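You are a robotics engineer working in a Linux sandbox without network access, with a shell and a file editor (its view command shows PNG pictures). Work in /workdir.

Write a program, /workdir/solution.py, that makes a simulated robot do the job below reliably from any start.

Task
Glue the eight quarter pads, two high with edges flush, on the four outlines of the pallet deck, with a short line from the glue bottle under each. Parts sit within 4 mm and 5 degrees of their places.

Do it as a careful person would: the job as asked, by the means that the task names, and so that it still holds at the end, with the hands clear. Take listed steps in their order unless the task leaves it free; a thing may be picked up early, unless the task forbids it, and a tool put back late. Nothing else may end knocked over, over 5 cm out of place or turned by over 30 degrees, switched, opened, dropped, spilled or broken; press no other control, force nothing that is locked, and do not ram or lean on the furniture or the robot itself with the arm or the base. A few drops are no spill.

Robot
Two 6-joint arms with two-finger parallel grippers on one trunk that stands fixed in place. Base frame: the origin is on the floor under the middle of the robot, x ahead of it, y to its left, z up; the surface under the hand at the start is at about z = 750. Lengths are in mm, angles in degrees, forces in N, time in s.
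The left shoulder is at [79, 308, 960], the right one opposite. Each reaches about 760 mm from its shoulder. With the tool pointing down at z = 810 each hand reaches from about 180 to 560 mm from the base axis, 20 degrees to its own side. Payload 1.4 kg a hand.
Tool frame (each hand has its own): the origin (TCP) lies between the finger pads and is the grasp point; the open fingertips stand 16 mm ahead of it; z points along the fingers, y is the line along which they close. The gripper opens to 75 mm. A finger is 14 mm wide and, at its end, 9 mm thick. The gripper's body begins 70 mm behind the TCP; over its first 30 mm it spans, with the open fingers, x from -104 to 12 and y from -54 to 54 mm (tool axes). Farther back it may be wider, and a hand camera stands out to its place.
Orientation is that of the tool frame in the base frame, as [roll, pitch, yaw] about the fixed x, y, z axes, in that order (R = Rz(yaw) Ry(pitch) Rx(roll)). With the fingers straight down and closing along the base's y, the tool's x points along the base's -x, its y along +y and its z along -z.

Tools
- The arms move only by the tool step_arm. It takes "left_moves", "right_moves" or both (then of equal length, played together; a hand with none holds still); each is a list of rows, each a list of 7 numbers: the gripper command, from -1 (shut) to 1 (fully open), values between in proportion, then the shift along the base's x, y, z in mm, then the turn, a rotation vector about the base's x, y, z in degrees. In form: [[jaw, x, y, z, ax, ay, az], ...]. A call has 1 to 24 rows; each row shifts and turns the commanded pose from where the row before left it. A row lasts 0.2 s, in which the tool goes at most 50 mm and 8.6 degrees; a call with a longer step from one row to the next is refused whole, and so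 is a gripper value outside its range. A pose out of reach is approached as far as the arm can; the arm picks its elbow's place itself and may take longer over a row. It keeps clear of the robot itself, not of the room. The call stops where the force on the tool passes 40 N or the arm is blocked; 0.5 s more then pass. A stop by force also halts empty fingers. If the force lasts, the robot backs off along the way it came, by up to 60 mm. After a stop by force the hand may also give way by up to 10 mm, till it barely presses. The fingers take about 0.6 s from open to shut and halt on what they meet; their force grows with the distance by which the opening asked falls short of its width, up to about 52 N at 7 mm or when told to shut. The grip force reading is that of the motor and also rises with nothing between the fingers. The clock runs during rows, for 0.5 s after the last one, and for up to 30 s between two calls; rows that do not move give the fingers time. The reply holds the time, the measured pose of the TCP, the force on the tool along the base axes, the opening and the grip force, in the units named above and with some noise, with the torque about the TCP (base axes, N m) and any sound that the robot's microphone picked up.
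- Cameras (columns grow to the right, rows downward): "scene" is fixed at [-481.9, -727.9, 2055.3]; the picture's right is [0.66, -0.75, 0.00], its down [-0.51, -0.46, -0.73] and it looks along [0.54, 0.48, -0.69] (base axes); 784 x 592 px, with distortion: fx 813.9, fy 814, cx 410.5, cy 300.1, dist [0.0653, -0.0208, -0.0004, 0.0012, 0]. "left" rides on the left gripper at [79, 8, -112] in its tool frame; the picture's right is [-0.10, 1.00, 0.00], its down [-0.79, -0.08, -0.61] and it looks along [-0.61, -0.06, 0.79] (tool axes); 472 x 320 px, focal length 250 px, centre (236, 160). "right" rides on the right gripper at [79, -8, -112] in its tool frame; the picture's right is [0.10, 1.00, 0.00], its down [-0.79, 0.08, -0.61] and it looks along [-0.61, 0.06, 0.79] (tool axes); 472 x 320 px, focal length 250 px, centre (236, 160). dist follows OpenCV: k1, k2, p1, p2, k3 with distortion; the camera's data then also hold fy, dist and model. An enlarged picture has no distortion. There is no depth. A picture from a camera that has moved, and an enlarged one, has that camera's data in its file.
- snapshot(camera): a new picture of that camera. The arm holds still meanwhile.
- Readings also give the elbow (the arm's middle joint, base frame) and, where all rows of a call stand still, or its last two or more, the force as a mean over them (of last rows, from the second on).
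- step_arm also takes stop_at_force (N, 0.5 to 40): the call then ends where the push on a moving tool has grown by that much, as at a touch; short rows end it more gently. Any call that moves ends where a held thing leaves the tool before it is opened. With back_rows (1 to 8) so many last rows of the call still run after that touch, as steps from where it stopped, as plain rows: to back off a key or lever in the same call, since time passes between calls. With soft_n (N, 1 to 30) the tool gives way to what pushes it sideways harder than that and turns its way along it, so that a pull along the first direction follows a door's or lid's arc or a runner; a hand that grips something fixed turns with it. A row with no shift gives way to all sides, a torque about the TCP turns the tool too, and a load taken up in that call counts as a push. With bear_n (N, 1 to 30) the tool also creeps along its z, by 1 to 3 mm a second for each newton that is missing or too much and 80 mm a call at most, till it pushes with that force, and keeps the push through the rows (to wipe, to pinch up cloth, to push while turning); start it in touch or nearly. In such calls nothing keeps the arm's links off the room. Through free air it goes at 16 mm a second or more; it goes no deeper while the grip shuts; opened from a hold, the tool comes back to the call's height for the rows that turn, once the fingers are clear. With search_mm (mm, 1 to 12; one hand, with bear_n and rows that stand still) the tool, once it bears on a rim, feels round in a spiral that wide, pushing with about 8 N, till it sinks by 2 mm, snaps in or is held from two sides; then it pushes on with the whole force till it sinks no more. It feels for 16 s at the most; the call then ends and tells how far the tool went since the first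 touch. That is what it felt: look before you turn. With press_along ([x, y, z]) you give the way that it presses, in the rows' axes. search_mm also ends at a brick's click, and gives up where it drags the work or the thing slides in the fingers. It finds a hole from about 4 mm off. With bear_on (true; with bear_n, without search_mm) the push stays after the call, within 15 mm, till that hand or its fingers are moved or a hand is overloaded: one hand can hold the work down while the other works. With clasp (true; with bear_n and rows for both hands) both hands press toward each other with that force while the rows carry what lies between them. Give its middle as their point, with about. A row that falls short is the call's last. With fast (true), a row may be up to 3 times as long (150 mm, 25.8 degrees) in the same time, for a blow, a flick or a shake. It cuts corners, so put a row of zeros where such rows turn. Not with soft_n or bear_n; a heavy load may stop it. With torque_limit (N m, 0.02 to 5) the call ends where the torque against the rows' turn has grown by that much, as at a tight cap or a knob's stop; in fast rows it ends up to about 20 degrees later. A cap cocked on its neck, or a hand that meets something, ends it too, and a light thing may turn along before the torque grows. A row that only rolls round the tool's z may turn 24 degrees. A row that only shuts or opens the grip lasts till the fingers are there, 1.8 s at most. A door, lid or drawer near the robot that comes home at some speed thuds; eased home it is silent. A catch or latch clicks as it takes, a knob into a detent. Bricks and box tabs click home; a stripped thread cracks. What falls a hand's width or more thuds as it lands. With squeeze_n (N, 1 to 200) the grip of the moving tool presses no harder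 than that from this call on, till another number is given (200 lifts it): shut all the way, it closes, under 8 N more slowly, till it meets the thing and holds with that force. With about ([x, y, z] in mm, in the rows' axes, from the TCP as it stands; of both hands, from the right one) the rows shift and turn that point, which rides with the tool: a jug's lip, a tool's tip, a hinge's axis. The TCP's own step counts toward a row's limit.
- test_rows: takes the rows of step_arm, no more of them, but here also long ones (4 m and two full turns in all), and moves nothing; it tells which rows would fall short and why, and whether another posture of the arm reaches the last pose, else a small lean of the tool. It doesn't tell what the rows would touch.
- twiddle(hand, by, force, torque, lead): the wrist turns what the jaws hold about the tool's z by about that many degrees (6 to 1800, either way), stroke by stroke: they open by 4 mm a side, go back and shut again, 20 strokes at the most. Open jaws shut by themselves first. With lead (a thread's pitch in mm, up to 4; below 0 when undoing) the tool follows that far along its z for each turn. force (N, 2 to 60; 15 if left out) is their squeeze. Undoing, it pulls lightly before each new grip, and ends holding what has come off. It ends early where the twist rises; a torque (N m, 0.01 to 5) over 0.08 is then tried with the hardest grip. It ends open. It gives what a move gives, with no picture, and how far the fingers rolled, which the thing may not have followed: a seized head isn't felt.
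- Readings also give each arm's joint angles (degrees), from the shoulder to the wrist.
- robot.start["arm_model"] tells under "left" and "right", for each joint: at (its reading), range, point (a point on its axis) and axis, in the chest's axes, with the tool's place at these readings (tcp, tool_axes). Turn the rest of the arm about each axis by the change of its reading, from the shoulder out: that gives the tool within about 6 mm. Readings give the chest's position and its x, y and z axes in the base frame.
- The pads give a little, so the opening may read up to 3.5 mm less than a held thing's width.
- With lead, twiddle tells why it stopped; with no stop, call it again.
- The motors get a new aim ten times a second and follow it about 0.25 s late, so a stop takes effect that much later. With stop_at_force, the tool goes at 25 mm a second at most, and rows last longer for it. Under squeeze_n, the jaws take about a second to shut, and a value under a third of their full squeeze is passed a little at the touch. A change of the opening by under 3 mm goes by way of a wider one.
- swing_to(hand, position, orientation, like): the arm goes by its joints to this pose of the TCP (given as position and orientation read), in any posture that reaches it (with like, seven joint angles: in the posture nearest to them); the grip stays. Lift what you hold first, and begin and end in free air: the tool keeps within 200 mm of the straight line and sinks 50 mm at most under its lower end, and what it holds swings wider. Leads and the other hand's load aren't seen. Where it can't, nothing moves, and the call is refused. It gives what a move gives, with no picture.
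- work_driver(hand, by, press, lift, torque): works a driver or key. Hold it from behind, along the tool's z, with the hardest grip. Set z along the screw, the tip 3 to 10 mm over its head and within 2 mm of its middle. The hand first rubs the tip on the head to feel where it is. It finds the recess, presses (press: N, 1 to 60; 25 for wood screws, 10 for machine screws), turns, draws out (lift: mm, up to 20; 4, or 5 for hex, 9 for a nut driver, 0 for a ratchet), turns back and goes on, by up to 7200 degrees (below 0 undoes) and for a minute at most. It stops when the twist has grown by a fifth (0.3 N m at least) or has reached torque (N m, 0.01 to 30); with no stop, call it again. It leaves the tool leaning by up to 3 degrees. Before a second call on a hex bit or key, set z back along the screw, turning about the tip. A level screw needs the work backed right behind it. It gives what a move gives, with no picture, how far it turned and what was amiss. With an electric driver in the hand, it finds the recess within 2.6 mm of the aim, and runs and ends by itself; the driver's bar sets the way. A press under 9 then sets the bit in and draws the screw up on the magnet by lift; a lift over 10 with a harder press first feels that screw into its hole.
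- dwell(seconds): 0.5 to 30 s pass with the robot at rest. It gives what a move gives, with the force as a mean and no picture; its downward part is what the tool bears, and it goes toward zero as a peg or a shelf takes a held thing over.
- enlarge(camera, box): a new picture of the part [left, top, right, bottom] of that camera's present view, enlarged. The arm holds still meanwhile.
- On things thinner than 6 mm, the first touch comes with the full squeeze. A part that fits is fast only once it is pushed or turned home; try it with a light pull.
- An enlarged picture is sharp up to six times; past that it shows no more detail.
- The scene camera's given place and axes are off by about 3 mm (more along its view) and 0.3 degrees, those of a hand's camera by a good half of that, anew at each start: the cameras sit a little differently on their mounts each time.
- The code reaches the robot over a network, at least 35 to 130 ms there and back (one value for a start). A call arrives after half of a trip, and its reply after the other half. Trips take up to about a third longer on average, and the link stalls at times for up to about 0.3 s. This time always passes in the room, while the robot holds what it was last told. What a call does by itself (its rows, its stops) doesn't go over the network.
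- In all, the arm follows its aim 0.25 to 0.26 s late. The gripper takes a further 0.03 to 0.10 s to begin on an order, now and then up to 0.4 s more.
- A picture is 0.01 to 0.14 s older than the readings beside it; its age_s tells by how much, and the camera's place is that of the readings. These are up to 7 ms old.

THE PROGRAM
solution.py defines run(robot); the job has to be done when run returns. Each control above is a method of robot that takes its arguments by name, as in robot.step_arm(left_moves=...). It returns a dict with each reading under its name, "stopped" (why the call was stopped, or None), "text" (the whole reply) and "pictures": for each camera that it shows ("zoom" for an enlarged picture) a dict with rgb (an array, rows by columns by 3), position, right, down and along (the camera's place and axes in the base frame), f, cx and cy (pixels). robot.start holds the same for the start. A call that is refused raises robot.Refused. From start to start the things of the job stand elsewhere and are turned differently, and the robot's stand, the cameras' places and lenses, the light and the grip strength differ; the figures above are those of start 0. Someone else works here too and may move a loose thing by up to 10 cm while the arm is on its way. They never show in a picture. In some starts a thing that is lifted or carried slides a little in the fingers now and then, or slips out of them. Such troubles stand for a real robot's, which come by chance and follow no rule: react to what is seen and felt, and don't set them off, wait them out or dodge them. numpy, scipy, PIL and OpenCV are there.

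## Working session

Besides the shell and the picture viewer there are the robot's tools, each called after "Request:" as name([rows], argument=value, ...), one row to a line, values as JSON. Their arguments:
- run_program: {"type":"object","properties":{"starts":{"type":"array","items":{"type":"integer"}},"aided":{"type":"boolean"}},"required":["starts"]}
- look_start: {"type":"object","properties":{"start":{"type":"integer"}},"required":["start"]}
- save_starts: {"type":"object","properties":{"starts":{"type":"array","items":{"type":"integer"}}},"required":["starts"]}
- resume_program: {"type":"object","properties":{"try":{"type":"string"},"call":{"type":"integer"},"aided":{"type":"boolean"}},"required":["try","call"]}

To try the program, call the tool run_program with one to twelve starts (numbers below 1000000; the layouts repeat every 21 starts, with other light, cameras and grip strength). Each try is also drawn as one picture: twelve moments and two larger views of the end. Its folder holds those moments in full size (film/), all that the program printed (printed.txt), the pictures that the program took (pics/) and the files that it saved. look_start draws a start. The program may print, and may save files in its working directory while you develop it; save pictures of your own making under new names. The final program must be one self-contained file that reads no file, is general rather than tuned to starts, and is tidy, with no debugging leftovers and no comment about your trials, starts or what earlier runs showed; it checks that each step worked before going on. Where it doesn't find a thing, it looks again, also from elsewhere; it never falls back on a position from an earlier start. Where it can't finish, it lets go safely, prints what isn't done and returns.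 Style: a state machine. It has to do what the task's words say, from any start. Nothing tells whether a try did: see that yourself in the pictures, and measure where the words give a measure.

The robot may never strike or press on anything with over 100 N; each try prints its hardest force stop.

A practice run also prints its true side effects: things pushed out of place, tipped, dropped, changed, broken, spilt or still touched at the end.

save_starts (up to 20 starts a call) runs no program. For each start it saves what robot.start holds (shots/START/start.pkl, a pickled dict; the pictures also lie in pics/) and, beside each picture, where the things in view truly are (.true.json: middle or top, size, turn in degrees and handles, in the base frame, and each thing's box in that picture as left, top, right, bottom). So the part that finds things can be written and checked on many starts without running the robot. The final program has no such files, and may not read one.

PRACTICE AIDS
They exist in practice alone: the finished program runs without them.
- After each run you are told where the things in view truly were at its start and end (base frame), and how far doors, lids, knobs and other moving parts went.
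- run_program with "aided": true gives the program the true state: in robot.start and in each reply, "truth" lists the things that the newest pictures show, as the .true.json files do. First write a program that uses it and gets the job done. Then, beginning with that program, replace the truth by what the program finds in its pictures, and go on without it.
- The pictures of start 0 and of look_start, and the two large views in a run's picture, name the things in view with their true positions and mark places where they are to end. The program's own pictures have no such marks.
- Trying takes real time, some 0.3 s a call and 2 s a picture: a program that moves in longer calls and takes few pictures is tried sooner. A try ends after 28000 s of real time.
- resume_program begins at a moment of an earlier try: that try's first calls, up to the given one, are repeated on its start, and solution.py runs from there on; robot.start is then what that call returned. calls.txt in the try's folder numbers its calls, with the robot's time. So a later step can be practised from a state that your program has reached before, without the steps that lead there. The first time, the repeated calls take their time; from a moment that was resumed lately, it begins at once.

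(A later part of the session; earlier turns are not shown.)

```bash
cd /workdir; cat src/40_plan.py
```

```text
# ------------------------------------------------------------------------------- the bench, plans

PICK_HOVER, LAY_HOVER, BOTTLE_HOVER, GLUE_HOVER = 55.0, 45.0, 75.0, 22.0
BOTTLE_STANDOFF = 60.0
CAREFUL = 24.0           # a cost up to which a pick is a sure thing
BOTTLE_GRIP = 100.0      # the height of the grip above the bottle's tip
LINE = 60.0              # the length of a line of glue
HOOK_DEPTH = 14.0        # how far below its top a fingertip hooks a pad
DRAG = 0.5               # the share of a pressing fingertip's way that a pad follows
ENDS = turn(Z, np.array([0.0, 180.0]))     # a pad can be taken from either end

# Ways to hold a pad: the tool's poses in the pad's frame, a cost for each, and the opening to use.
Grips = namedtuple("Grips", "poses costs opening")


def laying_grips():
    """Square grips near the pad's middle, with which it can be laid exactly."""
    tilt, back = combinations((0, -10, -20, 10, 20, 28, 35), (0, -20, 12, 24))
    costs = 0.3 * np.abs(tilt) + 0.012 * tilt ** 2 + 0.015 * back ** 2 + 20 * (back < 0)
    return Grips(shift(-back, 0.0, 6.0) @ pointing(tilt), costs, 68.0)


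def fetching_grips():
    """Grips that only bring a pad nearer. For more reach they may be slanted, askew or at its very end."""
    tilt, back, roll, yaw = combinations((-20, 0, 15, 28, 36, 42, 47, 51), (-20, 0, 12, 24, 34, 42), (0, -9, 9, -15, 15), (0, -16, 16))
    poses = turn(Z, yaw) @ turn(X, roll) @ pointing(tilt)
    lowest = apply(poses, np.vstack([finger(sign, 70.0)[:4] for sign in (-1, 1)]))[..., Z].min(1)
    z = 5 - PAD[Z] - lowest - np.abs(roll) / 4 + 0.8 * np.maximum(tilt - 42, 0) * (roll == 0)
    y = (8 * poses[:, X, Z] * poses[:, X, Y] + (2.5 - z) * poses[:, Z, Y]) / poses[:, Y, Y]
    poses = shift(-back, y, z) @ poses
    bite = PAD[X] - np.abs(apply(poses, [(0, -28, 9), (0, 28, 9)])[..., X]).max(1)
    costs = 0.1 * np.abs(tilt) + 0.02 * np.maximum(tilt - 35, 0) ** 2 + 0.6 * np.abs(roll) + np.abs(yaw)
    keep = (bite > 10) & (roll * yaw >= 0) & ((yaw == 0) | (tilt > 20))
    return Grips(poses[keep], (costs + 40 * np.exp(-bite / 10))[keep], OPEN)


LAYING, FETCHING = laying_grips(), fetching_grips()


@dataclass(eq=False)
class Loose:
    """A pad on the bench."""
    pose: np.ndarray
    seen_from: float     # the distance at which its pose was measured
    hits: int = 1
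    tried: tuple = ()    # the tool's poses in the attempts on it that failed

    def reluctance(self, tools):
        """A cost for doing again what has failed."""
        return 10.0 * len(self.tried) + 25 * likeness(tools, self.tried)


@dataclass(eq=False)
class Spot:
    """An outline and what stands on it; poses are in the deck's frame."""
    place: np.ndarray
    pads: list
    glued_at: float = -np.inf
    drawn_at: float = None
    strokes: int = 0
    white: float = 0.0   # the area of glue seen on it

    def surface(self, layer=None):
        return raised(self.place, 2 * PAD[Z] * (len(self.pads) if layer is None else layer))


# A pad's move: `grip` is the tool in the pad's frame; it goes to `spot`, or else to `goal` on the bench.
Move = namedtuple("Move", "cost arm pad start grip goal spot")
Pull = namedtuple("Pull", "cost arm pad start end force way length")
Gluing = namedtuple("Gluing", "cost arm grip take strokes")      # strokes: spot, start, end


def overlap(pad, other):
    return distance(apply(pad, [(-24, 0, 0), (0, 0, 0), (24, 0, 0)]), [Solid(other, PAD)]).min() < 12


def nearer_end(pad, like):
    """A pad's pose, taken from the end that makes it most like another."""
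    return pad @ ENDS[int(pad[:3, X] @ like[:3, X] < 0)]


def ground(top):
    return block(np.eye(4), (-1000, 1500), (-1500, 1500), (0, top))


def grip_efforts(arm, pads, grips, hover, solids):
    """The effort for each pad pose, end and grip, at the pad and above it."""
    tools = pads[..., None, None, :, :] @ ENDS[:, None] @ grips.poses
    cost = arm.effort(tools, grips.opening, solids)
    fine = np.isfinite(cost)
    cost[fine] = np.maximum(cost[fine], arm.effort(raised(tools[fine], hover), grips.opening, solids))
    return cost


def some(grips, which):
    return Grips(grips.poses[which], grips.costs[which], grips.opening)


def fingertip_strokes(pad, way, arm):
    """Tool poses from which the shut fingers can draw a pad along `way`, hooked behind one of its
    sides or else pressing on its top; for each, how far it can take the pad and how askew it acts."""
    lean, tilt, spin = combinations((0, -12, 12, -26, 26), (0, 20, 33, 42, 49, 55, 60, 65), (0, -70, 70, -88, 88, -105, 105))
    turned = turn(Z, heading(pad[:3, 3] - arm.chain.stand[:3, 3]) + lean) @ pointing(tilt) @ turn(Z, spin)
    sections = np.vstack([finger(sign, 0.0).reshape(5, 4, 3)[:3] for sign in (-1, 1)]).reshape(2, 3, 4, 3)
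    points = apply(turned, np.linspace(sections[:, :-1], sections[:, 1:], 9).reshape(-1, 3))
    lowest, every = points[np.arange(len(points)), points[..., Z].argmin(1)], np.arange(len(points))
    local = way @ pad[:3, :3]
    sides = [*[(x, y * PAD[Y], 0, y) for x in (-38, -18, 0, 18, 38) for y in (-1, 1)], (-PAD[X], 0, -1, 0), (PAD[X], 0, 1, 0)]
    for x, y, *normal in [*sides, *product((-34, -12, 12, 34), (-15, 0, 15), [0], [0])]:
        contact, outward = apply(pad, [(x, y, PAD[Z])])[0], pad[:3, :2] @ normal
        if outward @ way < -0.6:
            below = points[..., Z] < lowest[:, None, Z] + HOOK_DEPTH + 2
            places = contact + 5 * outward - points[every, np.where(below, points @ outward, np.inf).argmin(1)]
            places[:, Z] = contact[Z] - HOOK_DEPTH - lowest[:, Z]
            askew = 0.15 * abs(x * local[Y] - y * local[X]) + 25 * (1 + outward @ way)
            yield shift(*places.T) @ turned, np.inf, askew + 0.08 * tilt
        elif not outward.any():
            ahead = ((PAD[:2] - [x, y] * np.sign(local[:2])) / (np.abs(local[:2]) + 1e-6)).min()
            yield shift(*(contact - lowest).T) @ turned, (ahead - 20) / (1 / DRAG - 1), 12 + 0.08 * tilt


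class Bench:
    """What is known of the things, and the plans that follow from it."""

    def __init__(self, deck, arms):
        self.deck, self.arms = deck, arms
        self.frame = levelled(deck, TABLE)
        self.spots = [Spot(shift(x, y), []) for x, y in OUTLINES]
        self.loose = []
        self.bottle = None
        self.card_end = 55.0
        self.daring = CAREFUL     # the most that a pick may cost

    @property
    def bearer(self):
        """The arm that holds the bottle, if any."""
        return next((arm for arm in self.arms if arm.holding == "bottle"), None)

    # -- what stands in the way

    def surroundings(self):
        """The robot's shelf and what lines the work top: racks left, stock right, the card behind."""
        far = [x for x, y, _ in apply(inv(self.frame), [pad.pose[:3, 3] for pad in self.sure_pads()] or np.zeros((0, 3)))
               if x > -50 and y > 250]
        self.card_end = min([self.card_end, *[x - 90 for x in far]])
        return [SHELF,
                block(self.frame, (-1000, -435), (-130, 150), (0, 110)),
                block(self.frame, (-1000, -450), (105, 200), (0, 138)),
                block(self.frame, (485, 1200), (-60, 700), (0, 180)),
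                block(self.frame @ shift(y=266.0) @ turn(X, -20.0), (-1000, self.card_end), (0, 200), (0, 290))]

    def jig(self):
        return Solid(raised(self.deck, -15.0), np.array([160.0, 114.0, 13.0]))

    def stacks(self, layers=0, but=None):
        heights = [(spot, max(len(spot.pads), layers)) for spot in self.spots if spot is not but]
        return [Solid(raised(self.deck @ spot.place, n * PAD[Z]), PAD * [1, 1, n]) for spot, n in heights if n]

    def holder(self, with_bottle=True):
        if self.bottle is None:
            return []
        solids = [column(self.bottle, 30, TABLE, HOLDER_RIM), Solid(levelled(self.bottle, TABLE), np.array([0, 0, 8.0]), 46)]
        return solids + [column(self.bottle, BOTTLE_RADIUS, TABLE, HOLDER_FLOOR + BOTTLE_LENGTH)] * with_bottle

    def standing_bottle(self):
        return self.holder(not self.bearer)[2:]

    def solids(self, but=None, layers=0, with_bottle=True):
        return (self.surroundings() + self.holder(with_bottle) + self.stacks(layers, but)
                + [Solid(pad.pose, PAD) for pad in self.loose if pad is not but])

    def airways(self):
        """The solids for a journey, which keeps above the loose pads wherever they may lie."""
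        top = HOLDER_FLOOR + BOTTLE_LENGTH if self.bottle is None else TABLE + 2 * PAD[Z] + 5
        return self.surroundings() + self.holder(not self.bearer) + self.stacks() + [ground(top)]

    # -- where the pads are

    def note(self, view, hidden=()):
        """Bring the loose pads up to date with a picture."""
        hidden = [*hidden, *[shape_of(solid) for solid in self.stacks() + self.standing_bottle()]]
        fresh = [pose for pose in find_pads(view, self.deck, hidden) if self.on_top(pose, 0.0)]
        mask, cardboard = view.without(hidden), view.cardboard()
        for pad in list(self.loose):
            span = norm(pad.pose[:3, 3] - view.eye) ** 2 / (view.eye[Z] - TABLE)
            match = [k for k, pose in enumerate(fresh) if overlap(pose, pad.pose)]
            top = apply(pad.pose, np.c_[combinations((-38, 0, 38), (-16, 16)).T, [PAD[Z]] * 6])
            if match:
                pose = fresh.pop(match[0])
                pad.hits += 1
                if span < pad.seen_from or span < 500:
                    pad.pose, pad.seen_from = pose, span
            elif span < 900 and view.shows(top, mask).all() and view.sample(cardboard, view.pixels(top)).mean() < 0:
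                self.loose.remove(pad)
        self.loose += [Loose(pose, norm(pose[:3, 3] - view.eye) ** 2 / (view.eye[Z] - TABLE)) for pose in fresh]

    def sight(self, view, spot, deck, hidden=()):
        """The deck near a guess, as a picture shows it round a spot: by its edges, its outlines and
        the pads laid so far. None if the picture is at odds with that."""
        def model(frame):
            groups = by_contrast(view, frame, flat_edges(view, frame, apply(local, points), normals, None, masks[0]))
            for other in self.spots:
                groups.append(outline_edges(view, frame, local @ other.place, masks[0]))
                if other.pads:
                    edges = top_edges(view, frame, local @ other.pads[-1], masks[len(other.pads)])
                    groups.append(by_contrast(view, frame, edges)[0])
            return groups

        local, (points, normals) = inv(spot.place), rim(DECK, 5.0, 5.0)
        masks = [self.clear_above(view, layer, hidden) for layer in range(3)]
        fit = track(view, deck @ spot.place, model, (2.0, 2.0, 1.2, 0.25, 0.25, 0.4), (8, 5, 3, 2, 2))
        return fit.pose @ local if fit.found >= 0.5 * fit.shown - 5 else None

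    def clear_above(self, view, layer, hidden=()):
        """The part of a picture in which nothing stands before so many layers of pads."""
        taller = [Solid(self.deck @ pad, PAD + 0.5) for spot in self.spots for pad in spot.pads[layer:]]
        return view.without([*hidden, *map(shape_of, taller + self.standing_bottle())])

    def on_top(self, poses, margin):
        local = (inv(self.deck) @ poses)[..., :2, 3]
        low, high = np.array(BENCH).T
        return ((local > low + margin) & (local < high - margin)).all(-1)

    def sure_pads(self):
        return [pad for pad in self.loose if pad.hits > 1 or pad.seen_from < 350]

    def openings(self):
        """The places still to be filled, as spot and layer, the lower layer first."""
        return [(spot, layer) for layer in (0, 1) for spot in self.spots if len(spot.pads) <= layer]

    # -- plans for the pads

    def lay_costs(self, spot, layer):
        """For each arm, end and laying grip."""
        pad = raised(self.deck @ spot.surface(layer), PAD[Z])
        solids = self.solids(but=spot, layers=layer + 1)
        return np.array([grip_efforts(arm, pad, LAYING, LAY_HOVER, solids) for arm in self.arms]) + LAYING.costs

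    def pick_efforts(self, poses, but, layers, grips, bearer=None):
        """For each arm, pose of the pad, end and grip, while `bearer` holds the bottle out of the way."""
        solids = self.solids(but, layers, with_bottle=not bearer) + [self.jig()]
        busy = np.full(poses.shape[:-2] + (len(ENDS), len(grips.poses)), np.inf)
        return np.array([busy if arm is bearer else grip_efforts(arm, poses, grips, PICK_HOVER, solids) for arm in self.arms])

    def pick_costs(self, pad, layers, grips, extra=0.0, bearer=None):
        """For each arm, end and grip; inf where that is more than is dared."""
        costs = self.pick_efforts(pad.pose, pad, layers, grips, bearer) + extra
        costs += 25 * likeness(pad.pose @ ENDS[:, None] @ grips.poses, pad.tried)
        return np.where(costs < self.daring, costs + 10 * len(pad.tried), np.inf)

    def fetch_costs(self, pad, bearer=None):
        return self.pick_costs(pad, 0, FETCHING, FETCHING.costs, bearer)

    def matches(self):
        """The best moves that take pads straight to the places still to be filled: one list entry
        for each opening, None where no pad is handy."""
        openings, pads = self.openings(), self.sure_pads()
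        picks = {layer: [self.pick_costs(pad, layer + 1, LAYING) for pad in pads] for layer in {layer for _, layer in openings}}
        table = []
        for spot, layer in openings:
            lay = self.lay_costs(spot, layer)
            table.append([])
            for pad, pick in zip(pads, picks[layer]):
                total = pick.min(1) + lay.min(1)
                a, g = np.unravel_index(total.argmin(), total.shape)
                goal = raised(spot.surface(layer), PAD[Z]) @ ENDS[lay[a, :, g].argmin()]
                start = pad.pose @ ENDS[pick[a, :, g].argmin()]
                table[-1].append(Move(total[a, g], self.arms[a], pad, start, LAYING.poses[g], goal, spot))
        costs = [[min(move.cost, 2e4 / (1 + layer)) for move in row] for row, (_, layer) in zip(table, openings)]
        moves = [None] * len(openings)
        for row, col in zip(*linear_sum_assignment(np.reshape(costs, (len(openings), len(pads))))):
            if np.isfinite(table[row][col].cost):
                moves[row] = table[row][col]
        return moves

    def free_places(self, but=None):
        """Poses on the bench with room for a pad and for the fingers round it."""
        x, y, yaw = combinations(*[np.arange(low + 25, high, 25.0) for low, high in BENCH], (0, 45, 90, 135))
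        places = self.deck @ flat(x, y, TABLE + PAD[Z] - DECK_TOP, yaw)
        edge = apply(places, rim(PAD, 25.0)[0] - [0, 0, 10])
        free = distance(edge, self.solids(but=but) + [self.jig()]).min(1) > 24
        return places[free & (apply(inv(self.deck), edge)[..., Y].min(1) > BENCH[Y][0])]

    def prospects(self, places, pad, spot, layer):
        """For each place on the bench, the cost of getting a pad from there to the spot: straight
        or, if no arm that can lay it there can get at it now, by one more fetch."""
        lays = self.lay_costs(spot, layer).min(1)
        best = np.unique(np.argsort(lays)[:, :3 if self.daring == CAREFUL else 8])
        picks = self.pick_efforts(places, pad, layer + 1, some(LAYING, best)).min(2)
        costs = np.where(picks < 0.6 * self.daring, picks + lays[:, None, best], np.inf).min((0, 2))
        able = np.isfinite(lays.min(1))
        if self.daring > CAREFUL and self.fetch_costs(pad)[able].min() > 2 * CAREFUL:
            plain = some(FETCHING, FETCHING.costs < 12)
            picks = (self.pick_efforts(places, pad, 0, plain) + plain.costs)[able].min((0, 2, 3))
            costs = np.minimum(costs, np.where(picks < 1.5 * CAREFUL, picks + 70, np.inf))
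        return costs

    def fetch(self, pad, spot, bearer):
        """The best move of a pad to a place on the bench from which it can go on to the spot."""
        picks = self.fetch_costs(pad, bearer)
        if not np.isfinite(picks.min()):
            return None
        places = self.free_places(pad)
        onward = self.prospects(places, pad, spot, len(spot.pads))
        places, onward = places[np.isfinite(onward)], onward[np.isfinite(onward)]
        moves, solids = [], self.solids(but=pad) + [self.jig()]
        for arm, pick in zip(self.arms, picks):
            for g in np.argsort(pick.min(0))[:8]:
                if np.isfinite(pick[:, g].min()) and len(places):
                    total = grip_efforts(arm, places, some(FETCHING, [g]), PICK_HOVER, solids)[..., 0]
                    total += (3 * pick[:, g].min() + onward + 0.02 * apart(places, pad.pose))[:, None]
                    k, end = np.unravel_index(total.argmin(), total.shape)
                    start = pad.pose @ ENDS[pick[:, g].argmin()]
                    moves.append(Move(total[k, end], arm, pad, start, FETCHING.poses[g], places[k] @ ENDS[end], None))
        return cheapest(moves)

    def awkwardness(self, poses, pad, bearer):
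        """How hard a pad would be to fetch in each of these poses."""
        costs = self.pick_efforts(poses, pad, 0, FETCHING, bearer) + FETCHING.costs
        return np.minimum(costs.min((0, 2, 3)), 100.0)

    def pull(self, pad, bearer):
        """The best stroke that draws a pad along, on a straight way to where it is easier to fetch."""
        solids = self.solids(but=pad, with_bottle=not bearer) + [self.jig()]
        arms = [arm for arm in self.arms if arm is not bearer]
        ways, lengths = turn(Z, np.arange(0, 360, 20.0))[:, :3, X], np.array([0, 15, 30, 50, 70, 95, 125, 160.0])
        poses = shift(*np.moveaxis(lengths[:, None, None] * ways, -1, 0)) @ pad.pose
        gaps = distance(apply(poses, rim(PAD, 15.0)[0] - [0, 0, 10]), solids).min(-1)
        free = np.logical_and.accumulate((gaps >= np.minimum(12, gaps[0] - 1)) & self.on_top(poses, 25.0))
        free &= np.any([apart(poses, arm.chain.stand) < apart(pad.pose, arm.chain.stand) - 1 for arm in arms], 0)
        gains = np.zeros(free.shape)
        gains[free] = self.awkwardness(pad.pose[None], pad, bearer) - self.awkwardness(poses[free], pad, bearer)
        gains += 10 * len(pad.tried) * free - 0.1 * lengths[:, None]
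        pulls = []
        for n in np.argsort(-gains.max(0)):
            if gains[:, n].max() > 5 and len({tuple(pull.way) for pull in pulls}) < 3:
                pulls += self.strokes(arms, pad, ways[n], lengths[gains[:, n].argmax()], gains[:, n].max(), solids)
        return cheapest(pulls)

    @staticmethod
    def strokes(arms, pad, way, length, gain, solids):
        """The strokes that take a pad so far along a way, or a part of it."""
        pulls, solids = [], solids + [ground(TABLE - 4)]
        for arm in arms:
            for starts, most, askew in fingertip_strokes(pad.pose, way, arm):
                efforts = arm.effort(starts, 0.0, solids + [Solid(pad.pose, PAD - 9)])
                fine = np.flatnonzero(np.isfinite(efforts))
                starts, efforts, askew = starts[fine], efforts[fine], askew[fine]
                efforts = np.maximum(efforts, arm.effort(raised(starts, 30.0), 0.0, solids))
                for part in np.unique(np.minimum([18, 40, 65, 90], min(length, most))) if len(fine) and most > 8 else ():
                    ends = shift(*way * (part + 10 if np.isinf(most) else part / DRAG)) @ starts
                    efforts = np.maximum(efforts, arm.effort(ends, 0.0, solids))
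                    cost = efforts + askew + pad.reluctance(starts) - gain - 15 * part / length
                    k = cost.argmin()
                    if np.isfinite(cost[k]):
                        pulls.append(Pull(cost[k], arm, pad, starts[k], ends[k], 2.0 * np.isfinite(most), way, part))
        return pulls

    def next_task(self, wet):
        """What to do next, given the spots with wet glue: a Move, a Pull, a Gluing or nothing."""
        for self.daring in (CAREFUL, np.inf):
            moves = dict(zip(self.openings(), self.matches()))
            next_up = {spot: move for (spot, layer), move in moves.items()
                       if layer == len(spot.pads) and (move or np.isfinite(self.lay_costs(spot, layer).min()))}
            ready = [next_up[spot] for spot in wet if next_up.get(spot)]
            due = {spot: move for spot, move in next_up.items() if not spot.pads} or next_up
            lacking = [spot for spot in due if not due[spot]]
            promised = [move.pad for move in moves.values() if move]
            idle = [pad for pad in self.sure_pads() if pad not in promised and len(pad.tried) < 6]
            shielded = [pad for pad in idle if self.bottle is not None and apart(pad.pose, self.bottle) < 175]
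            if self.bearer:
                task = self.preparation(lacking, shielded, self.bearer)
            elif ready:
                task = ready[0]
            else:
                task = self.preparation(lacking, idle)
                task = self.clearing(lacking, shielded, task) or task or self.gluing([spot for spot in due if due[spot]])
            if task:
                return task
        return None

    def preparation(self, spots, pads, bearer=None):
        """A move or a pull that makes one of the pads handy for one of the spots."""
        for spot in spots:
            move = cheapest([self.fetch(pad, spot, bearer) for pad in pads])
            if move:
                return move
        return cheapest([self.pull(pad, bearer) for pad in pads if spots and np.isinf(self.fetch_costs(pad, bearer).min())])

    def clearing(self, spots, pads, otherwise):
        """A way to lift the bottle out, if that lets the other arm get at a pad which it could hardly move else."""
        if isinstance(otherwise, Move) or (otherwise and (otherwise.pad not in pads or otherwise.length > 25)):
            return None
        pads = [pad for pad in pads if self.fetch_costs(pad).min() > 50]
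        tasks = [(self.preparation(spots, pads, arm), arm) for arm in self.arms]
        return cheapest(plan._replace(cost=plan.cost + 3 * task.cost * isinstance(task, Pull))
                        for task, arm in tasks if task for plan in self.bottle_plans([arm], []))

    def putting_aside(self, arm, grip):
        """The best place on the bench for the pad that an arm holds."""
        places = self.free_places()
        cost = grip_efforts(arm, places, Grips(grip[None], None, OPEN), PICK_HOVER, self.solids() + [self.jig()])[..., 0]
        cost += 0.05 * apart(places, arm.pose)[:, None]
        k, end = np.unravel_index(cost.argmin(), cost.shape)
        return cheapest([Move(cost[k, end], arm, None, None, grip, places[k] @ ENDS[end], None)])

    # -- plans for the glue

    def gluing(self, spots):
        """The best way to take the bottle and draw a line on as many of these spots as one grip allows."""
        if self.bottle is None:
            return None
        return cheapest(plan for plan in self.bottle_plans(self.arms, spots) if plan.strokes)

    def bottle_plans(self, arms, spots):
        headings = turn(Z, np.arange(0, 360, 10.0))
        solids = self.solids(with_bottle=False)
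        for arm, tilt in product(arms, (30, 40, 50, 60)):
            grip = shift(z=BOTTLE_GRIP) @ pointing(tilt)

            def best_heading(tips, standoffs=0.0):
                tools = tips[:, None] @ headings @ grip @ shift(z=standoffs)
                twisted = np.abs(arm.chain.inverse(tools[0])[:, 4:] - [90, 0]) @ [0.3, 0.1]
                cost = arm.effort(tools, OPEN, solids).max(0) + twisted
                return cost.min(), headings[cost.argmin()]

            tip = shift(*self.bottle[:3, 3])
            cost, facing = best_heading(raised(tip, np.array([0, BOTTLE_HOVER, 0])), [[0], [0], [-BOTTLE_STANDOFF]])
            strokes = []
            for spot in spots:
                lane = (0, 10, -10)[spot.strokes % 3]
                ends = self.deck @ spot.surface() @ shift(np.array([-LINE, LINE]) / 2, lane)
                ends = shift(*ends[np.argsort(-apart(ends, arm.chain.stand)), :3, 3].T)
                effort, way = best_heading(np.concatenate([ends, raised(ends, GLUE_HOVER)]))
                cost += min(effort, 1000)
                if np.isfinite(effort):
                    strokes.append((spot, *(ends @ way)))
            yield Gluing(cost + 0.5 * abs(tilt - 42), arm, grip, tip @ facing, strokes)

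    # -- places to look from

    def viewpoints(self, arm, target, spans, tilts=(-15, 0, 15, 30)):
        """Tool poses that put a point in the free part of the picture, their joint angles and effort."""
        bearing, tilt, span = combinations(np.arange(0, 360, 15), tilts, spans)
        poses = flat(*target[:3, 3], bearing) @ pointing(tilt) @ shift(0.42 * span - 79, 0.0, 112 - 0.91 * span)
        cost = arm.effort(raised(poses, -15.0), OPEN, self.airways()) + arm.effort(poses, OPEN, self.airways())
        sight = np.linspace(target[:3, 3] + [0, 0, 35], apply(poses, [(79, 0, -112)])[:, 0], 12)
        keep = (cost < 40) & (distance(sight, [SHELF] + self.standing_bottle()).min(0) > 10)
        return poses[keep], arm.chain.inverse(poses[keep]), (cost + 0.1 * span + 0.3 * np.abs(tilt))[keep]


def cheapest(plans):
    return min((plan for plan in plans if plan and np.isfinite(plan.cost)), key=lambda plan: plan.cost, default=None)
```

```bash
cd /workdir; cat src/50_job.py
```

```text
# --------------------------------------------------------------------------------------- the job

WET = 210.0          # seconds for which a line of glue is trusted to be wet
SETTING = 6.0        # seconds for which a laid pad is held still
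GLUE_PRESS, GLUE_SPEED = 6.0, 2.2
LOW_HOVER, LAST_HOVER = 9.0, 3.5
LOOKOUTS = ((-290, -30), (-290, 190), (-70, 210), (290, 200), (290, -30))    # in the deck's frame
MOST_STEPS, MOST_TROUBLES, MOST_SURVEYS = 220, 25, 3


class Job:
    """The state machine. Each state is a method that returns the next state, or None at the end."""

    def __init__(self, robot):
        self.arms = [Arm(robot, "left"), Arm(robot, "right")]
        self.arm = self.arms[0]      # the one at work
        self.bench = None
        self.calibrated = False
        self.sightings = []
        self.postures = {}           # while calibrating: the joint angles each arm has looked from
        self.task = None             # the Move, Pull or Gluing under way
        self.gluing = None           # the last Gluing
        self.lookouts_used = []
        self.surveys = 0
        self.state = self.find_deck

    def run(self):
        troubles = 0
        for _ in range(MOST_STEPS):
            try:
                self.state = self.state()
            except Trouble as trouble:
                print(f"{self.state.__name__}: {trouble}")
                self.arm.mishaps.append(self.arm.pose)
                troubles += 1
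                self.state = self.recover if troubles < MOST_TROUBLES else None
            if self.state is None:
                break
        self.withdraw()

    # -- helpers

    @property
    def now(self):
        return max(arm.reply["time_s"] for arm in self.arms)

    def park(self, arm):
        if norm(arm.pose[:3, 3] - arm.rest[:3, 3]) > 40:
            arm.travel(arm.rest, self.bench.airways())

    def use(self, arm):
        """Put an arm to work, with the other one out of its way."""
        for other in self.arms:
            if other is not arm:
                self.park(other)
        self.arm = arm
        return arm

    def look_at(self, target, arms=None, spans=(270, 330, 400, 480), afresh=False):
        """A picture of a place by the handiest arm; `afresh`, from where none was taken yet."""
        choices = []
        for arm in arms or [arm for arm in self.bench.arms if not arm.holding]:
            poses, joints, cost = self.bench.viewpoints(arm, target, spans)
            cost = cost + 0.06 * norm(joints - arm.q, axis=1) + 8 * (arm is not self.arm)
            for used in self.lookouts_used if afresh else ():
                cost += 40 * np.exp(-norm(step_between(poses, used[None]) * [1, 1, 1, 2, 2, 2], axis=1) / 90)
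            choices += [(c, arm, pose) for c, pose in zip(cost, poses)]
        if not choices:
            raise Trouble("no place to look from")
        _, arm, pose = min(choices, key=lambda choice: choice[0])
        self.lookouts_used.append(pose)
        self.use(arm).travel(pose, self.bench.airways())
        return arm.look()

    def add_sighting(self, view, guesses):
        """Calibrate with one more picture of the bare deck; returns whether the picture shows it."""
        for guess in guesses:
            fit = fit_deck(view, guess)
            if fit:
                deck = self.bench.deck if self.sightings else levelled(fit.pose, DECK_TOP)
                seen = inv(view.camera) @ fit.pose
                self.sightings.append(Sighting(self.arm, view.reading, self.arm.rising, seen, inv(fit.information)))
                self.bench.deck = calibrate(self.arms, self.sightings, deck)
                return True
        return False

    def gauge_bottle(self):
        """Measure how the bottle sits in the fingers; returns whether that is still a good hold."""
        arm = self.arm
        view = arm.look_at_hold()
        fit = fit_held_bottle(view, view.tool @ arm.in_hand)
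        if fit:
            arm.in_hand = inv(view.tool) @ fit.pose
        slid = step_between(self.gluing.grip, inv(arm.in_hand))
        return bool(fit) and norm(slid[:3]) < 14 and norm(slid[3:]) < 8

    def held_shape(self, view):
        return shape_of(Solid(view.tool @ self.arm.in_hand, PAD + 1))

    def is_wet(self, spot):
        return self.now - spot.glued_at < WET

    # -- states: getting to know the bench

    def find_deck(self):
        """Look round, and take a second look at whatever might be the deck."""
        self.sightings, self.postures = [], {}
        for bearing in (15.0, 50.0, -20.0, -55.0):
            guesses = [turn(Z, bearing) @ flat(440.0, 0.0, DECK_TOP, -90.0)]
            for _ in range(2):
                if guesses:
                    self.bench = Bench(guesses[0], self.arms)
                    view = self.look_at(guesses[0], spans=(360, 400, 450), afresh=True)
                    guesses = deck_candidates(view)
                    if self.add_sighting(view, guesses):
                        self.bench = Bench(self.bench.deck, [arm for arm in self.arms if apart(arm.motors.stand, self.bench.deck) < 670])
                        return self.calibrate
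        print("The pallet deck is nowhere to be seen.")
        return None

    def calibrate(self):
        bench = self.bench
        for arm in sorted(bench.arms, key=lambda arm: arm is not self.arm):
            poses, joints, _ = bench.viewpoints(arm, bench.deck, (310, 350, 400))
            tried = self.postures.setdefault(arm, [arm.q])
            while len(poses) and sum(s.arm is arm for s in self.sightings) < 7 and len(tried) < 12:
                best = np.min([norm((joints - q) * [1, 1, 1, 1, 1, 0.5], axis=1) for q in tried], 0).argmax()
                tried.append(joints[best])
                self.use(arm).travel(poses[best], self.bench.airways())
                view = arm.look()
                self.add_sighting(view, [bench.deck, *deck_candidates(view)[:1]])
        arms = [arm for arm in bench.arms if sum(s.arm is arm for s in self.sightings) >= 3]
        if not arms:
            self.sightings = []
            raise Trouble("the deck was seen too seldom")
        self.bench, self.calibrated = Bench(bench.deck, arms), True
        return self.survey

    def survey(self):
        bench = self.bench
        self.surveys += 1
        targets = [bench.frame @ shift(x, y, 2 * PAD[Z]) for x, y in LOOKOUTS]
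        if bench.bottle is None:
            targets.insert(0, bench.frame @ shift(0.0, 130.0, 100.0))
        while targets and not self.all_found():
            view = self.look_at(targets.pop(0), spans=(330, 400, 480), afresh=self.surveys > 1)
            if bench.bottle is None:
                fit = find_bottle(view, bench.deck)
                bench.bottle = fit and shift(*fit.pose[:2, 3], HOLDER_FLOOR)
            bench.note(view)
            targets.sort(key=lambda target: apart(target, self.arm.pose))
        for pad in [pad for pad in bench.loose if pad not in bench.sure_pads()]:
            bench.note(self.look_at(raised(pad.pose, PAD[Z]), afresh=True))
        bench.loose = bench.sure_pads()
        return self.plan

    def all_found(self):
        return self.bench.bottle is not None and len(self.bench.sure_pads()) >= len(self.bench.openings())

    # -- states: choosing what to do

    def plan(self):
        bench = self.bench
        wet = sorted(filter(self.is_wet, bench.spots), key=lambda spot: spot.glued_at)
        self.task = bench.next_task(wet) if bench.openings() else None
        if self.all_found():
            self.surveys = 0
        elif self.surveys < MOST_SURVEYS and not (isinstance(self.task, Move) and self.task.spot):
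            return self.survey
        if bench.bearer and not self.task:
            self.use(bench.bearer)
            return self.return_bottle
        return {Move: self.pick, Pull: self.pull, Gluing: self.take_bottle}.get(type(self.task))

    # -- states: the pads

    def pull(self):
        bench, pad = self.bench, self.task.pad
        planned = pad.pose
        bench.note(self.look_at(raised(pad.pose, PAD[Z]), [self.task.arm]))
        if pad not in bench.loose or apart(pad.pose, planned) > 12:
            return self.plan
        arm, before = self.use(self.task.arm), nearer_end(pad.pose, planned)
        start = before @ inv(planned) @ self.task.start
        pad.tried += (start,)
        arm.jaw = 0.0
        arm.travel(raised(start, 30.0), self.bench.airways())
        arm.settle(raised(start, 30.0), 2.0)
        fit = fit_pad(arm.look(), before, (8, 8, 4, 0.3, 0.3, 5), (20, 12, 8, 5, 3, 2.5), least=28)
        if fit and apart(fit.pose, before) < 20:
            start = shift(*(fit.pose @ inv(before) @ start - start)[:3, 3]) @ start
            arm.line(raised(start, 26.0), speed=8.0)
            arm.settle(raised(start, 26.0), 2.0)
        end = self.task.end @ inv(self.task.start) @ start
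        press = dict(push=(0, 0, -self.task.force), at=(0, 0, FINGERTIP))
        arm.line(start, speed=8.0, **press)
        arm.line(end, speed=6.0, **press)
        arm.line(raised(arm.pose, 40.0))
        arm.jaw = OPEN
        pad.pose, pad.seen_from = shift(*self.task.way * self.task.length) @ before, np.inf
        bench.note(self.look_at(raised(pad.pose, PAD[Z]), [arm]))
        if apart(pad.pose, before) > 4:
            pad.tried = ()
        return self.plan

    def pick(self):
        bench, move = self.bench, self.task
        arm, pad, start = self.use(move.arm), move.pad, move.start
        arm.jaw = (LAYING if move.spot else FETCHING).opening
        arm.travel(raised(start @ move.grip, PICK_HOVER), self.bench.airways())
        view = arm.look()
        fit = fit_pad(view, start, reaches=(20, 12, 8, 5, 3, 2.5))
        bench.note(view)
        if not fit:
            pad.hits, pad.seen_from, pad.tried = 0, np.inf, (*pad.tried, start @ move.grip)
            return self.plan
        if apart(fit.pose, start) > 15:
            return self.plan
        if pad not in bench.loose:
            bench.loose.append(pad)
        pad.pose = start = levelled(fit.pose, fit.pose[Z, 3])
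        goal = start @ move.grip
        pad.tried += (goal,)
        if not np.isfinite(arm.effort(goal[None], arm.jaw - 4, bench.solids(but=pad))[0]):
            return self.plan
        arm.line(raised(goal, 32.0))
        arm.settle(raised(goal, 32.0), 2.0)
        if pad_has_slid(arm.look(), start, 7.0):
            arm.line(raised(goal, PICK_HOVER))
            return self.plan
        arm.line(goal, speed=10.0)
        if arm.pose[Z, 3] > goal[Z, 3] + 8:
            raise Trouble("the fingers don't get down beside the pad")
        arm.settle(goal, 3.0)
        arm.take_hold("pad", start, 2.5 if move.spot else 15.0)
        bench.loose.remove(pad)
        arm.line(raised(goal, PICK_HOVER))
        return self.gauge_pad if move.spot else self.set_down

    def gauge_pad(self):
        """Measure how the pad sits in the fingers; its edges show best over the bare bench."""
        arm = self.arm
        hover = raised(arm.taken_from @ self.task.grip, PICK_HOVER)
        if apart(arm.pose, hover) > 20:
            arm.travel(hover, self.bench.airways())
        view = arm.look_at_hold()
        fit = fit_held_pad(view, view.tool @ arm.in_hand)
        if not fit:
            raise Trouble("can't make out the pad in the fingers")
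        arm.in_hand = inv(view.tool) @ fit.pose
        return self.lay

    def set_down(self):
        arm, bench, goal = self.arm, self.bench, self.task.goal
        arm.travel(raised(arm.tool_for(goal), PICK_HOVER), self.bench.airways())
        view = arm.look_at_hold()
        bench.note(view, [self.held_shape(view)])
        if distance(apply(goal, rim(PAD, 20.0)[0]), bench.solids()).min() < 6:
            raise Trouble("the place for the pad is taken")
        arm.line(raised(arm.tool_for(goal), LOW_HOVER))
        arm.line(raised(arm.tool_for(goal), -1.0), speed=5.0, push=(0, 0, -1))
        pad = Loose(levelled(arm.pose @ arm.in_hand, goal[Z, 3]), 400.0, 2)
        arm.let_go(OPEN)
        bench.loose.append(pad)
        arm.line(raised(arm.pose, PICK_HOVER))
        bench.note(arm.look())
        return self.plan

    def lay(self):
        arm, bench, spot, goal = self.arm, self.bench, self.task.spot, self.task.goal
        level = np.array([1, 1, 0, 0, 0, 1])
        if spot.pads:
            goal = goal @ twist(0.5 * level * untwist(inv(goal) @ nearer_end(spot.pads[-1], goal)))
        deck, bias = bench.deck, np.zeros(6)

        def measure_error(tolerance):
            """How far the pad is from its place; None if it has slid in the fingers."""
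            nonlocal deck
            for _ in range(2):
                view = arm.look_at_hold()
                if pad_has_slid(view, view.tool @ arm.in_hand, tolerance):
                    arm.line(raised(arm.tool_for(deck @ goal), LAY_HOVER))
                    return None
                seen = bench.sight(view, spot, deck, [self.held_shape(view)])
                if seen is not None:
                    deck = seen
                    return untwist(inv(deck @ goal) @ view.tool @ arm.in_hand)
                arm.wait(0.5)
            raise Trouble("the deck isn't where it was")

        def aim():
            return arm.tool_for(deck @ goal @ twist(bias))

        def misfit():
            """How far the pad is from its outline, or from the pad under it if that is more."""
            pad = goal @ twist(error)
            return max(apart(pad, place) for place in [spot.place, *spot.pads])

        arm.travel(raised(aim(), LAY_HOVER), self.bench.airways())
        if measure_error(2.0) is None:
            return self.gauge_pad
        arm.line(arm.above(aim(), LOW_HOVER), speed=12.0)
        if measure_error(2.0) is None:
            return self.gauge_pad
        arm.line_up(aim(), LOW_HOVER, 1.2)
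        for attempt in range(4):
            arm.line_up(aim(), LAST_HOVER, 0.8)
            if measure_error(4.0) is None:
                return self.gauge_pad
            arm.line_up(aim(), LAST_HOVER, 0.5)
            arm.touch_down(aim())
            error = measure_error(6.0)
            if error is None:
                return self.gauge_pad
            if misfit() < 2.4 + 0.3 * attempt and abs(error[5]) < 2.5 and error[Z] < 2.5:
                break
            bias -= 0.3 * error * level
        else:
            raise Trouble("the pad doesn't come down on its place")
        arm.wait(2.0)
        arm.press(2.0)
        arm.wait(SETTING)
        spot.pads.append(goal @ twist(error * level))
        spot.glued_at, spot.strokes, spot.white = -np.inf, 0, 0
        arm.let_go(LAYING.opening)
        arm.line(raised(arm.pose, PICK_HOVER))
        return self.check_pad

    def check_pad(self):
        """See that the pad has stayed where it was laid."""
        bench, spot = self.bench, self.task.spot
        for attempt in range(3):
            view = self.look_at(bench.deck @ spot.surface(), afresh=True) if attempt else self.arm.look()
            deck = bench.sight(view, spot, bench.deck)
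            if deck is not None and pad_lies_at(view, deck @ spot.pads[-1], bench.clear_above(view, len(spot.pads))):
                return self.plan
        if (glue_on(view, bench.deck @ spot.surface(len(spot.pads) - 1)) > 1).sum() >= 30:
            spot.pads.pop()
        raise Trouble("the pad isn't to be seen where it was laid")

    # -- states: the glue

    def take_bottle(self):
        bench, plan = self.bench, self.task
        self.gluing = plan
        arm, standoff = self.use(plan.arm), plan.grip @ shift(z=-BOTTLE_STANDOFF)
        arm.jaw = OPEN
        arm.travel(plan.take @ standoff, self.bench.airways())
        fit = fit_bottle(arm.look(), plan.take, reaches=(20, 12, 8, 5, 3, 2.5), share=0.6)
        if not fit:
            bench.bottle = None
            raise Trouble("the bottle isn't where it was")
        take = flat(*fit.pose[:2, 3], HOLDER_FLOOR, heading(plan.take[:3, X]))
        bench.bottle = take
        arm.line(take @ standoff, take @ plan.grip, speed=14.0)
        arm.settle(take @ plan.grip, 2.0)
        arm.take_hold("bottle", take)
        arm.line(raised(arm.pose, BOTTLE_HOVER), speed=10.0)
        if not self.gauge_bottle():
            raise Trouble("the bottle doesn't sit right in the fingers")
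        return self.draw_lines if plan.strokes else self.plan

    def draw_lines(self):
        arm, plan = self.arm, self.task

        def tool(tip, height):
            pose = raised(tip, height) @ plan.grip
            return shift(*(raised(tip, height) - pose @ arm.in_hand)[:3, 3]) @ pose

        for spot, start, end in plan.strokes:
            arm.travel(tool(start, GLUE_HOVER), self.bench.airways())
            if not self.gauge_bottle():
                break
            arm.line(tool(start, 5.0), speed=10.0)
            arm.settle(tool(start, 5.0), 1.5)
            press = dict(push=(0, 0, -GLUE_PRESS - min(spot.strokes, 2)), at=arm.in_hand[:3, 3])
            spot.strokes += 1
            spot.drawn_at = self.now
            arm.line(tool(start, -2.0), tool(end, -2.0), speed=GLUE_SPEED, **press)
            arm.line(tool(end, GLUE_HOVER), speed=10.0)
        return self.return_bottle

    def return_bottle(self):
        arm, home = self.arm, self.bench.bottle
        arm.travel(raised(arm.tool_for(home), BOTTLE_HOVER), self.bench.airways())
        self.gauge_bottle()
        arm.settle(raised(arm.tool_for(home), BOTTLE_HOVER), 2.5)
        for offset in ((0, 0), (0, 6), (0, -6), (6, 0), (-6, 0)):
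            goal = shift(*offset) @ arm.tool_for(home)
            arm.line(raised(goal, 40.0), speed=10.0)
            arm.settle(raised(goal, 40.0), 2.0)
            arm.line(goal, speed=7.0, push=(0, 0, -1.5))
            self.gauge_bottle()
            if (arm.pose @ arm.in_hand)[Z, 3] < HOLDER_FLOOR + 7:
                break
        else:
            raise Trouble("the bottle doesn't go down into its holder")
        arm.let_go(OPEN)
        arm.line(arm.pose @ shift(z=-BOTTLE_STANDOFF), speed=14.0)
        if not fit_bottle(arm.look(), home, (6, 6, 3, 3, 3, 0), (12, 8, 5, 3, 2.5), 0.6):
            self.bench.bottle = None
            raise Trouble("the bottle doesn't stand in its holder")
        return self.inspect_glue

    def inspect_glue(self):
        bench = self.bench
        unchecked = [spot for spot in bench.spots if spot.drawn_at]
        for attempt in range(7):
            if unchecked:
                unchecked.append(unchecked.pop(0))
                view = self.look_at(bench.deck @ unchecked[0].surface(), afresh=attempt > 3)
                deck = bench.sight(view, unchecked[0], bench.deck)
                for spot in list(unchecked) if deck is not None else ():
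                    mask = bench.clear_above(view, len(spot.pads))
                    if view.shows(apply(deck @ spot.surface(), rim((38, 18), 8.0)[0]), mask).all():
                        white = glue_on(view, deck @ spot.surface())
                        if (white - spot.white * (spot.strokes <= 3) > 1).sum() >= 30:
                            spot.glued_at = spot.drawn_at
                        spot.white, spot.drawn_at = white, None
                        unchecked.remove(spot)
        return self.plan

    # -- states: after trouble, and at the end

    def recover(self):
        arm = self.arm
        arm.wait(0.5)
        if arm.holding and arm.opening < 35:
            arm.holding = arm.in_hand = None
        if not arm.holding:
            arm.grip(max(arm.jaw, LAYING.opening))
        if arm.pose[Z, 3] < 950:
            arm.line(raised(arm.pose, float(np.clip(900 - arm.pose[Z, 3], 10, 60))), speed=10.0)
        if not self.calibrated:
            return self.calibrate if self.sightings else self.find_deck
        if arm.holding == "bottle":
            return self.return_bottle
        if arm.holding == "pad":
            self.task = self.bench.putting_aside(arm, inv(arm.in_hand))
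            return self.set_down if self.task else None
        return self.plan

    def withdraw(self):
        """Put back whatever is still held, and take the hands away."""
        for arm in sorted(self.arms, key=lambda arm: arm is not self.arm):
            try:
                if arm.holding:
                    goal = arm.tool_for(arm.taken_from)
                    self.use(arm).travel(raised(goal, BOTTLE_HOVER), self.bench.airways())
                    arm.line(goal, speed=7.0, push=(0, 0, -1))
                    arm.let_go(OPEN)
                    arm.line(arm.pose @ shift(z=-BOTTLE_STANDOFF), speed=14.0)
                self.park(arm)
            except Trouble as trouble:
                print(f"withdraw: {trouble}")
        self.arm.wait(15)
        left = len(self.bench.openings())
        print(f"Not done: {left} of the eight pads aren't glued on." if left else "All eight pads are glued on.")


def run(robot):
    Job(robot).run()
```

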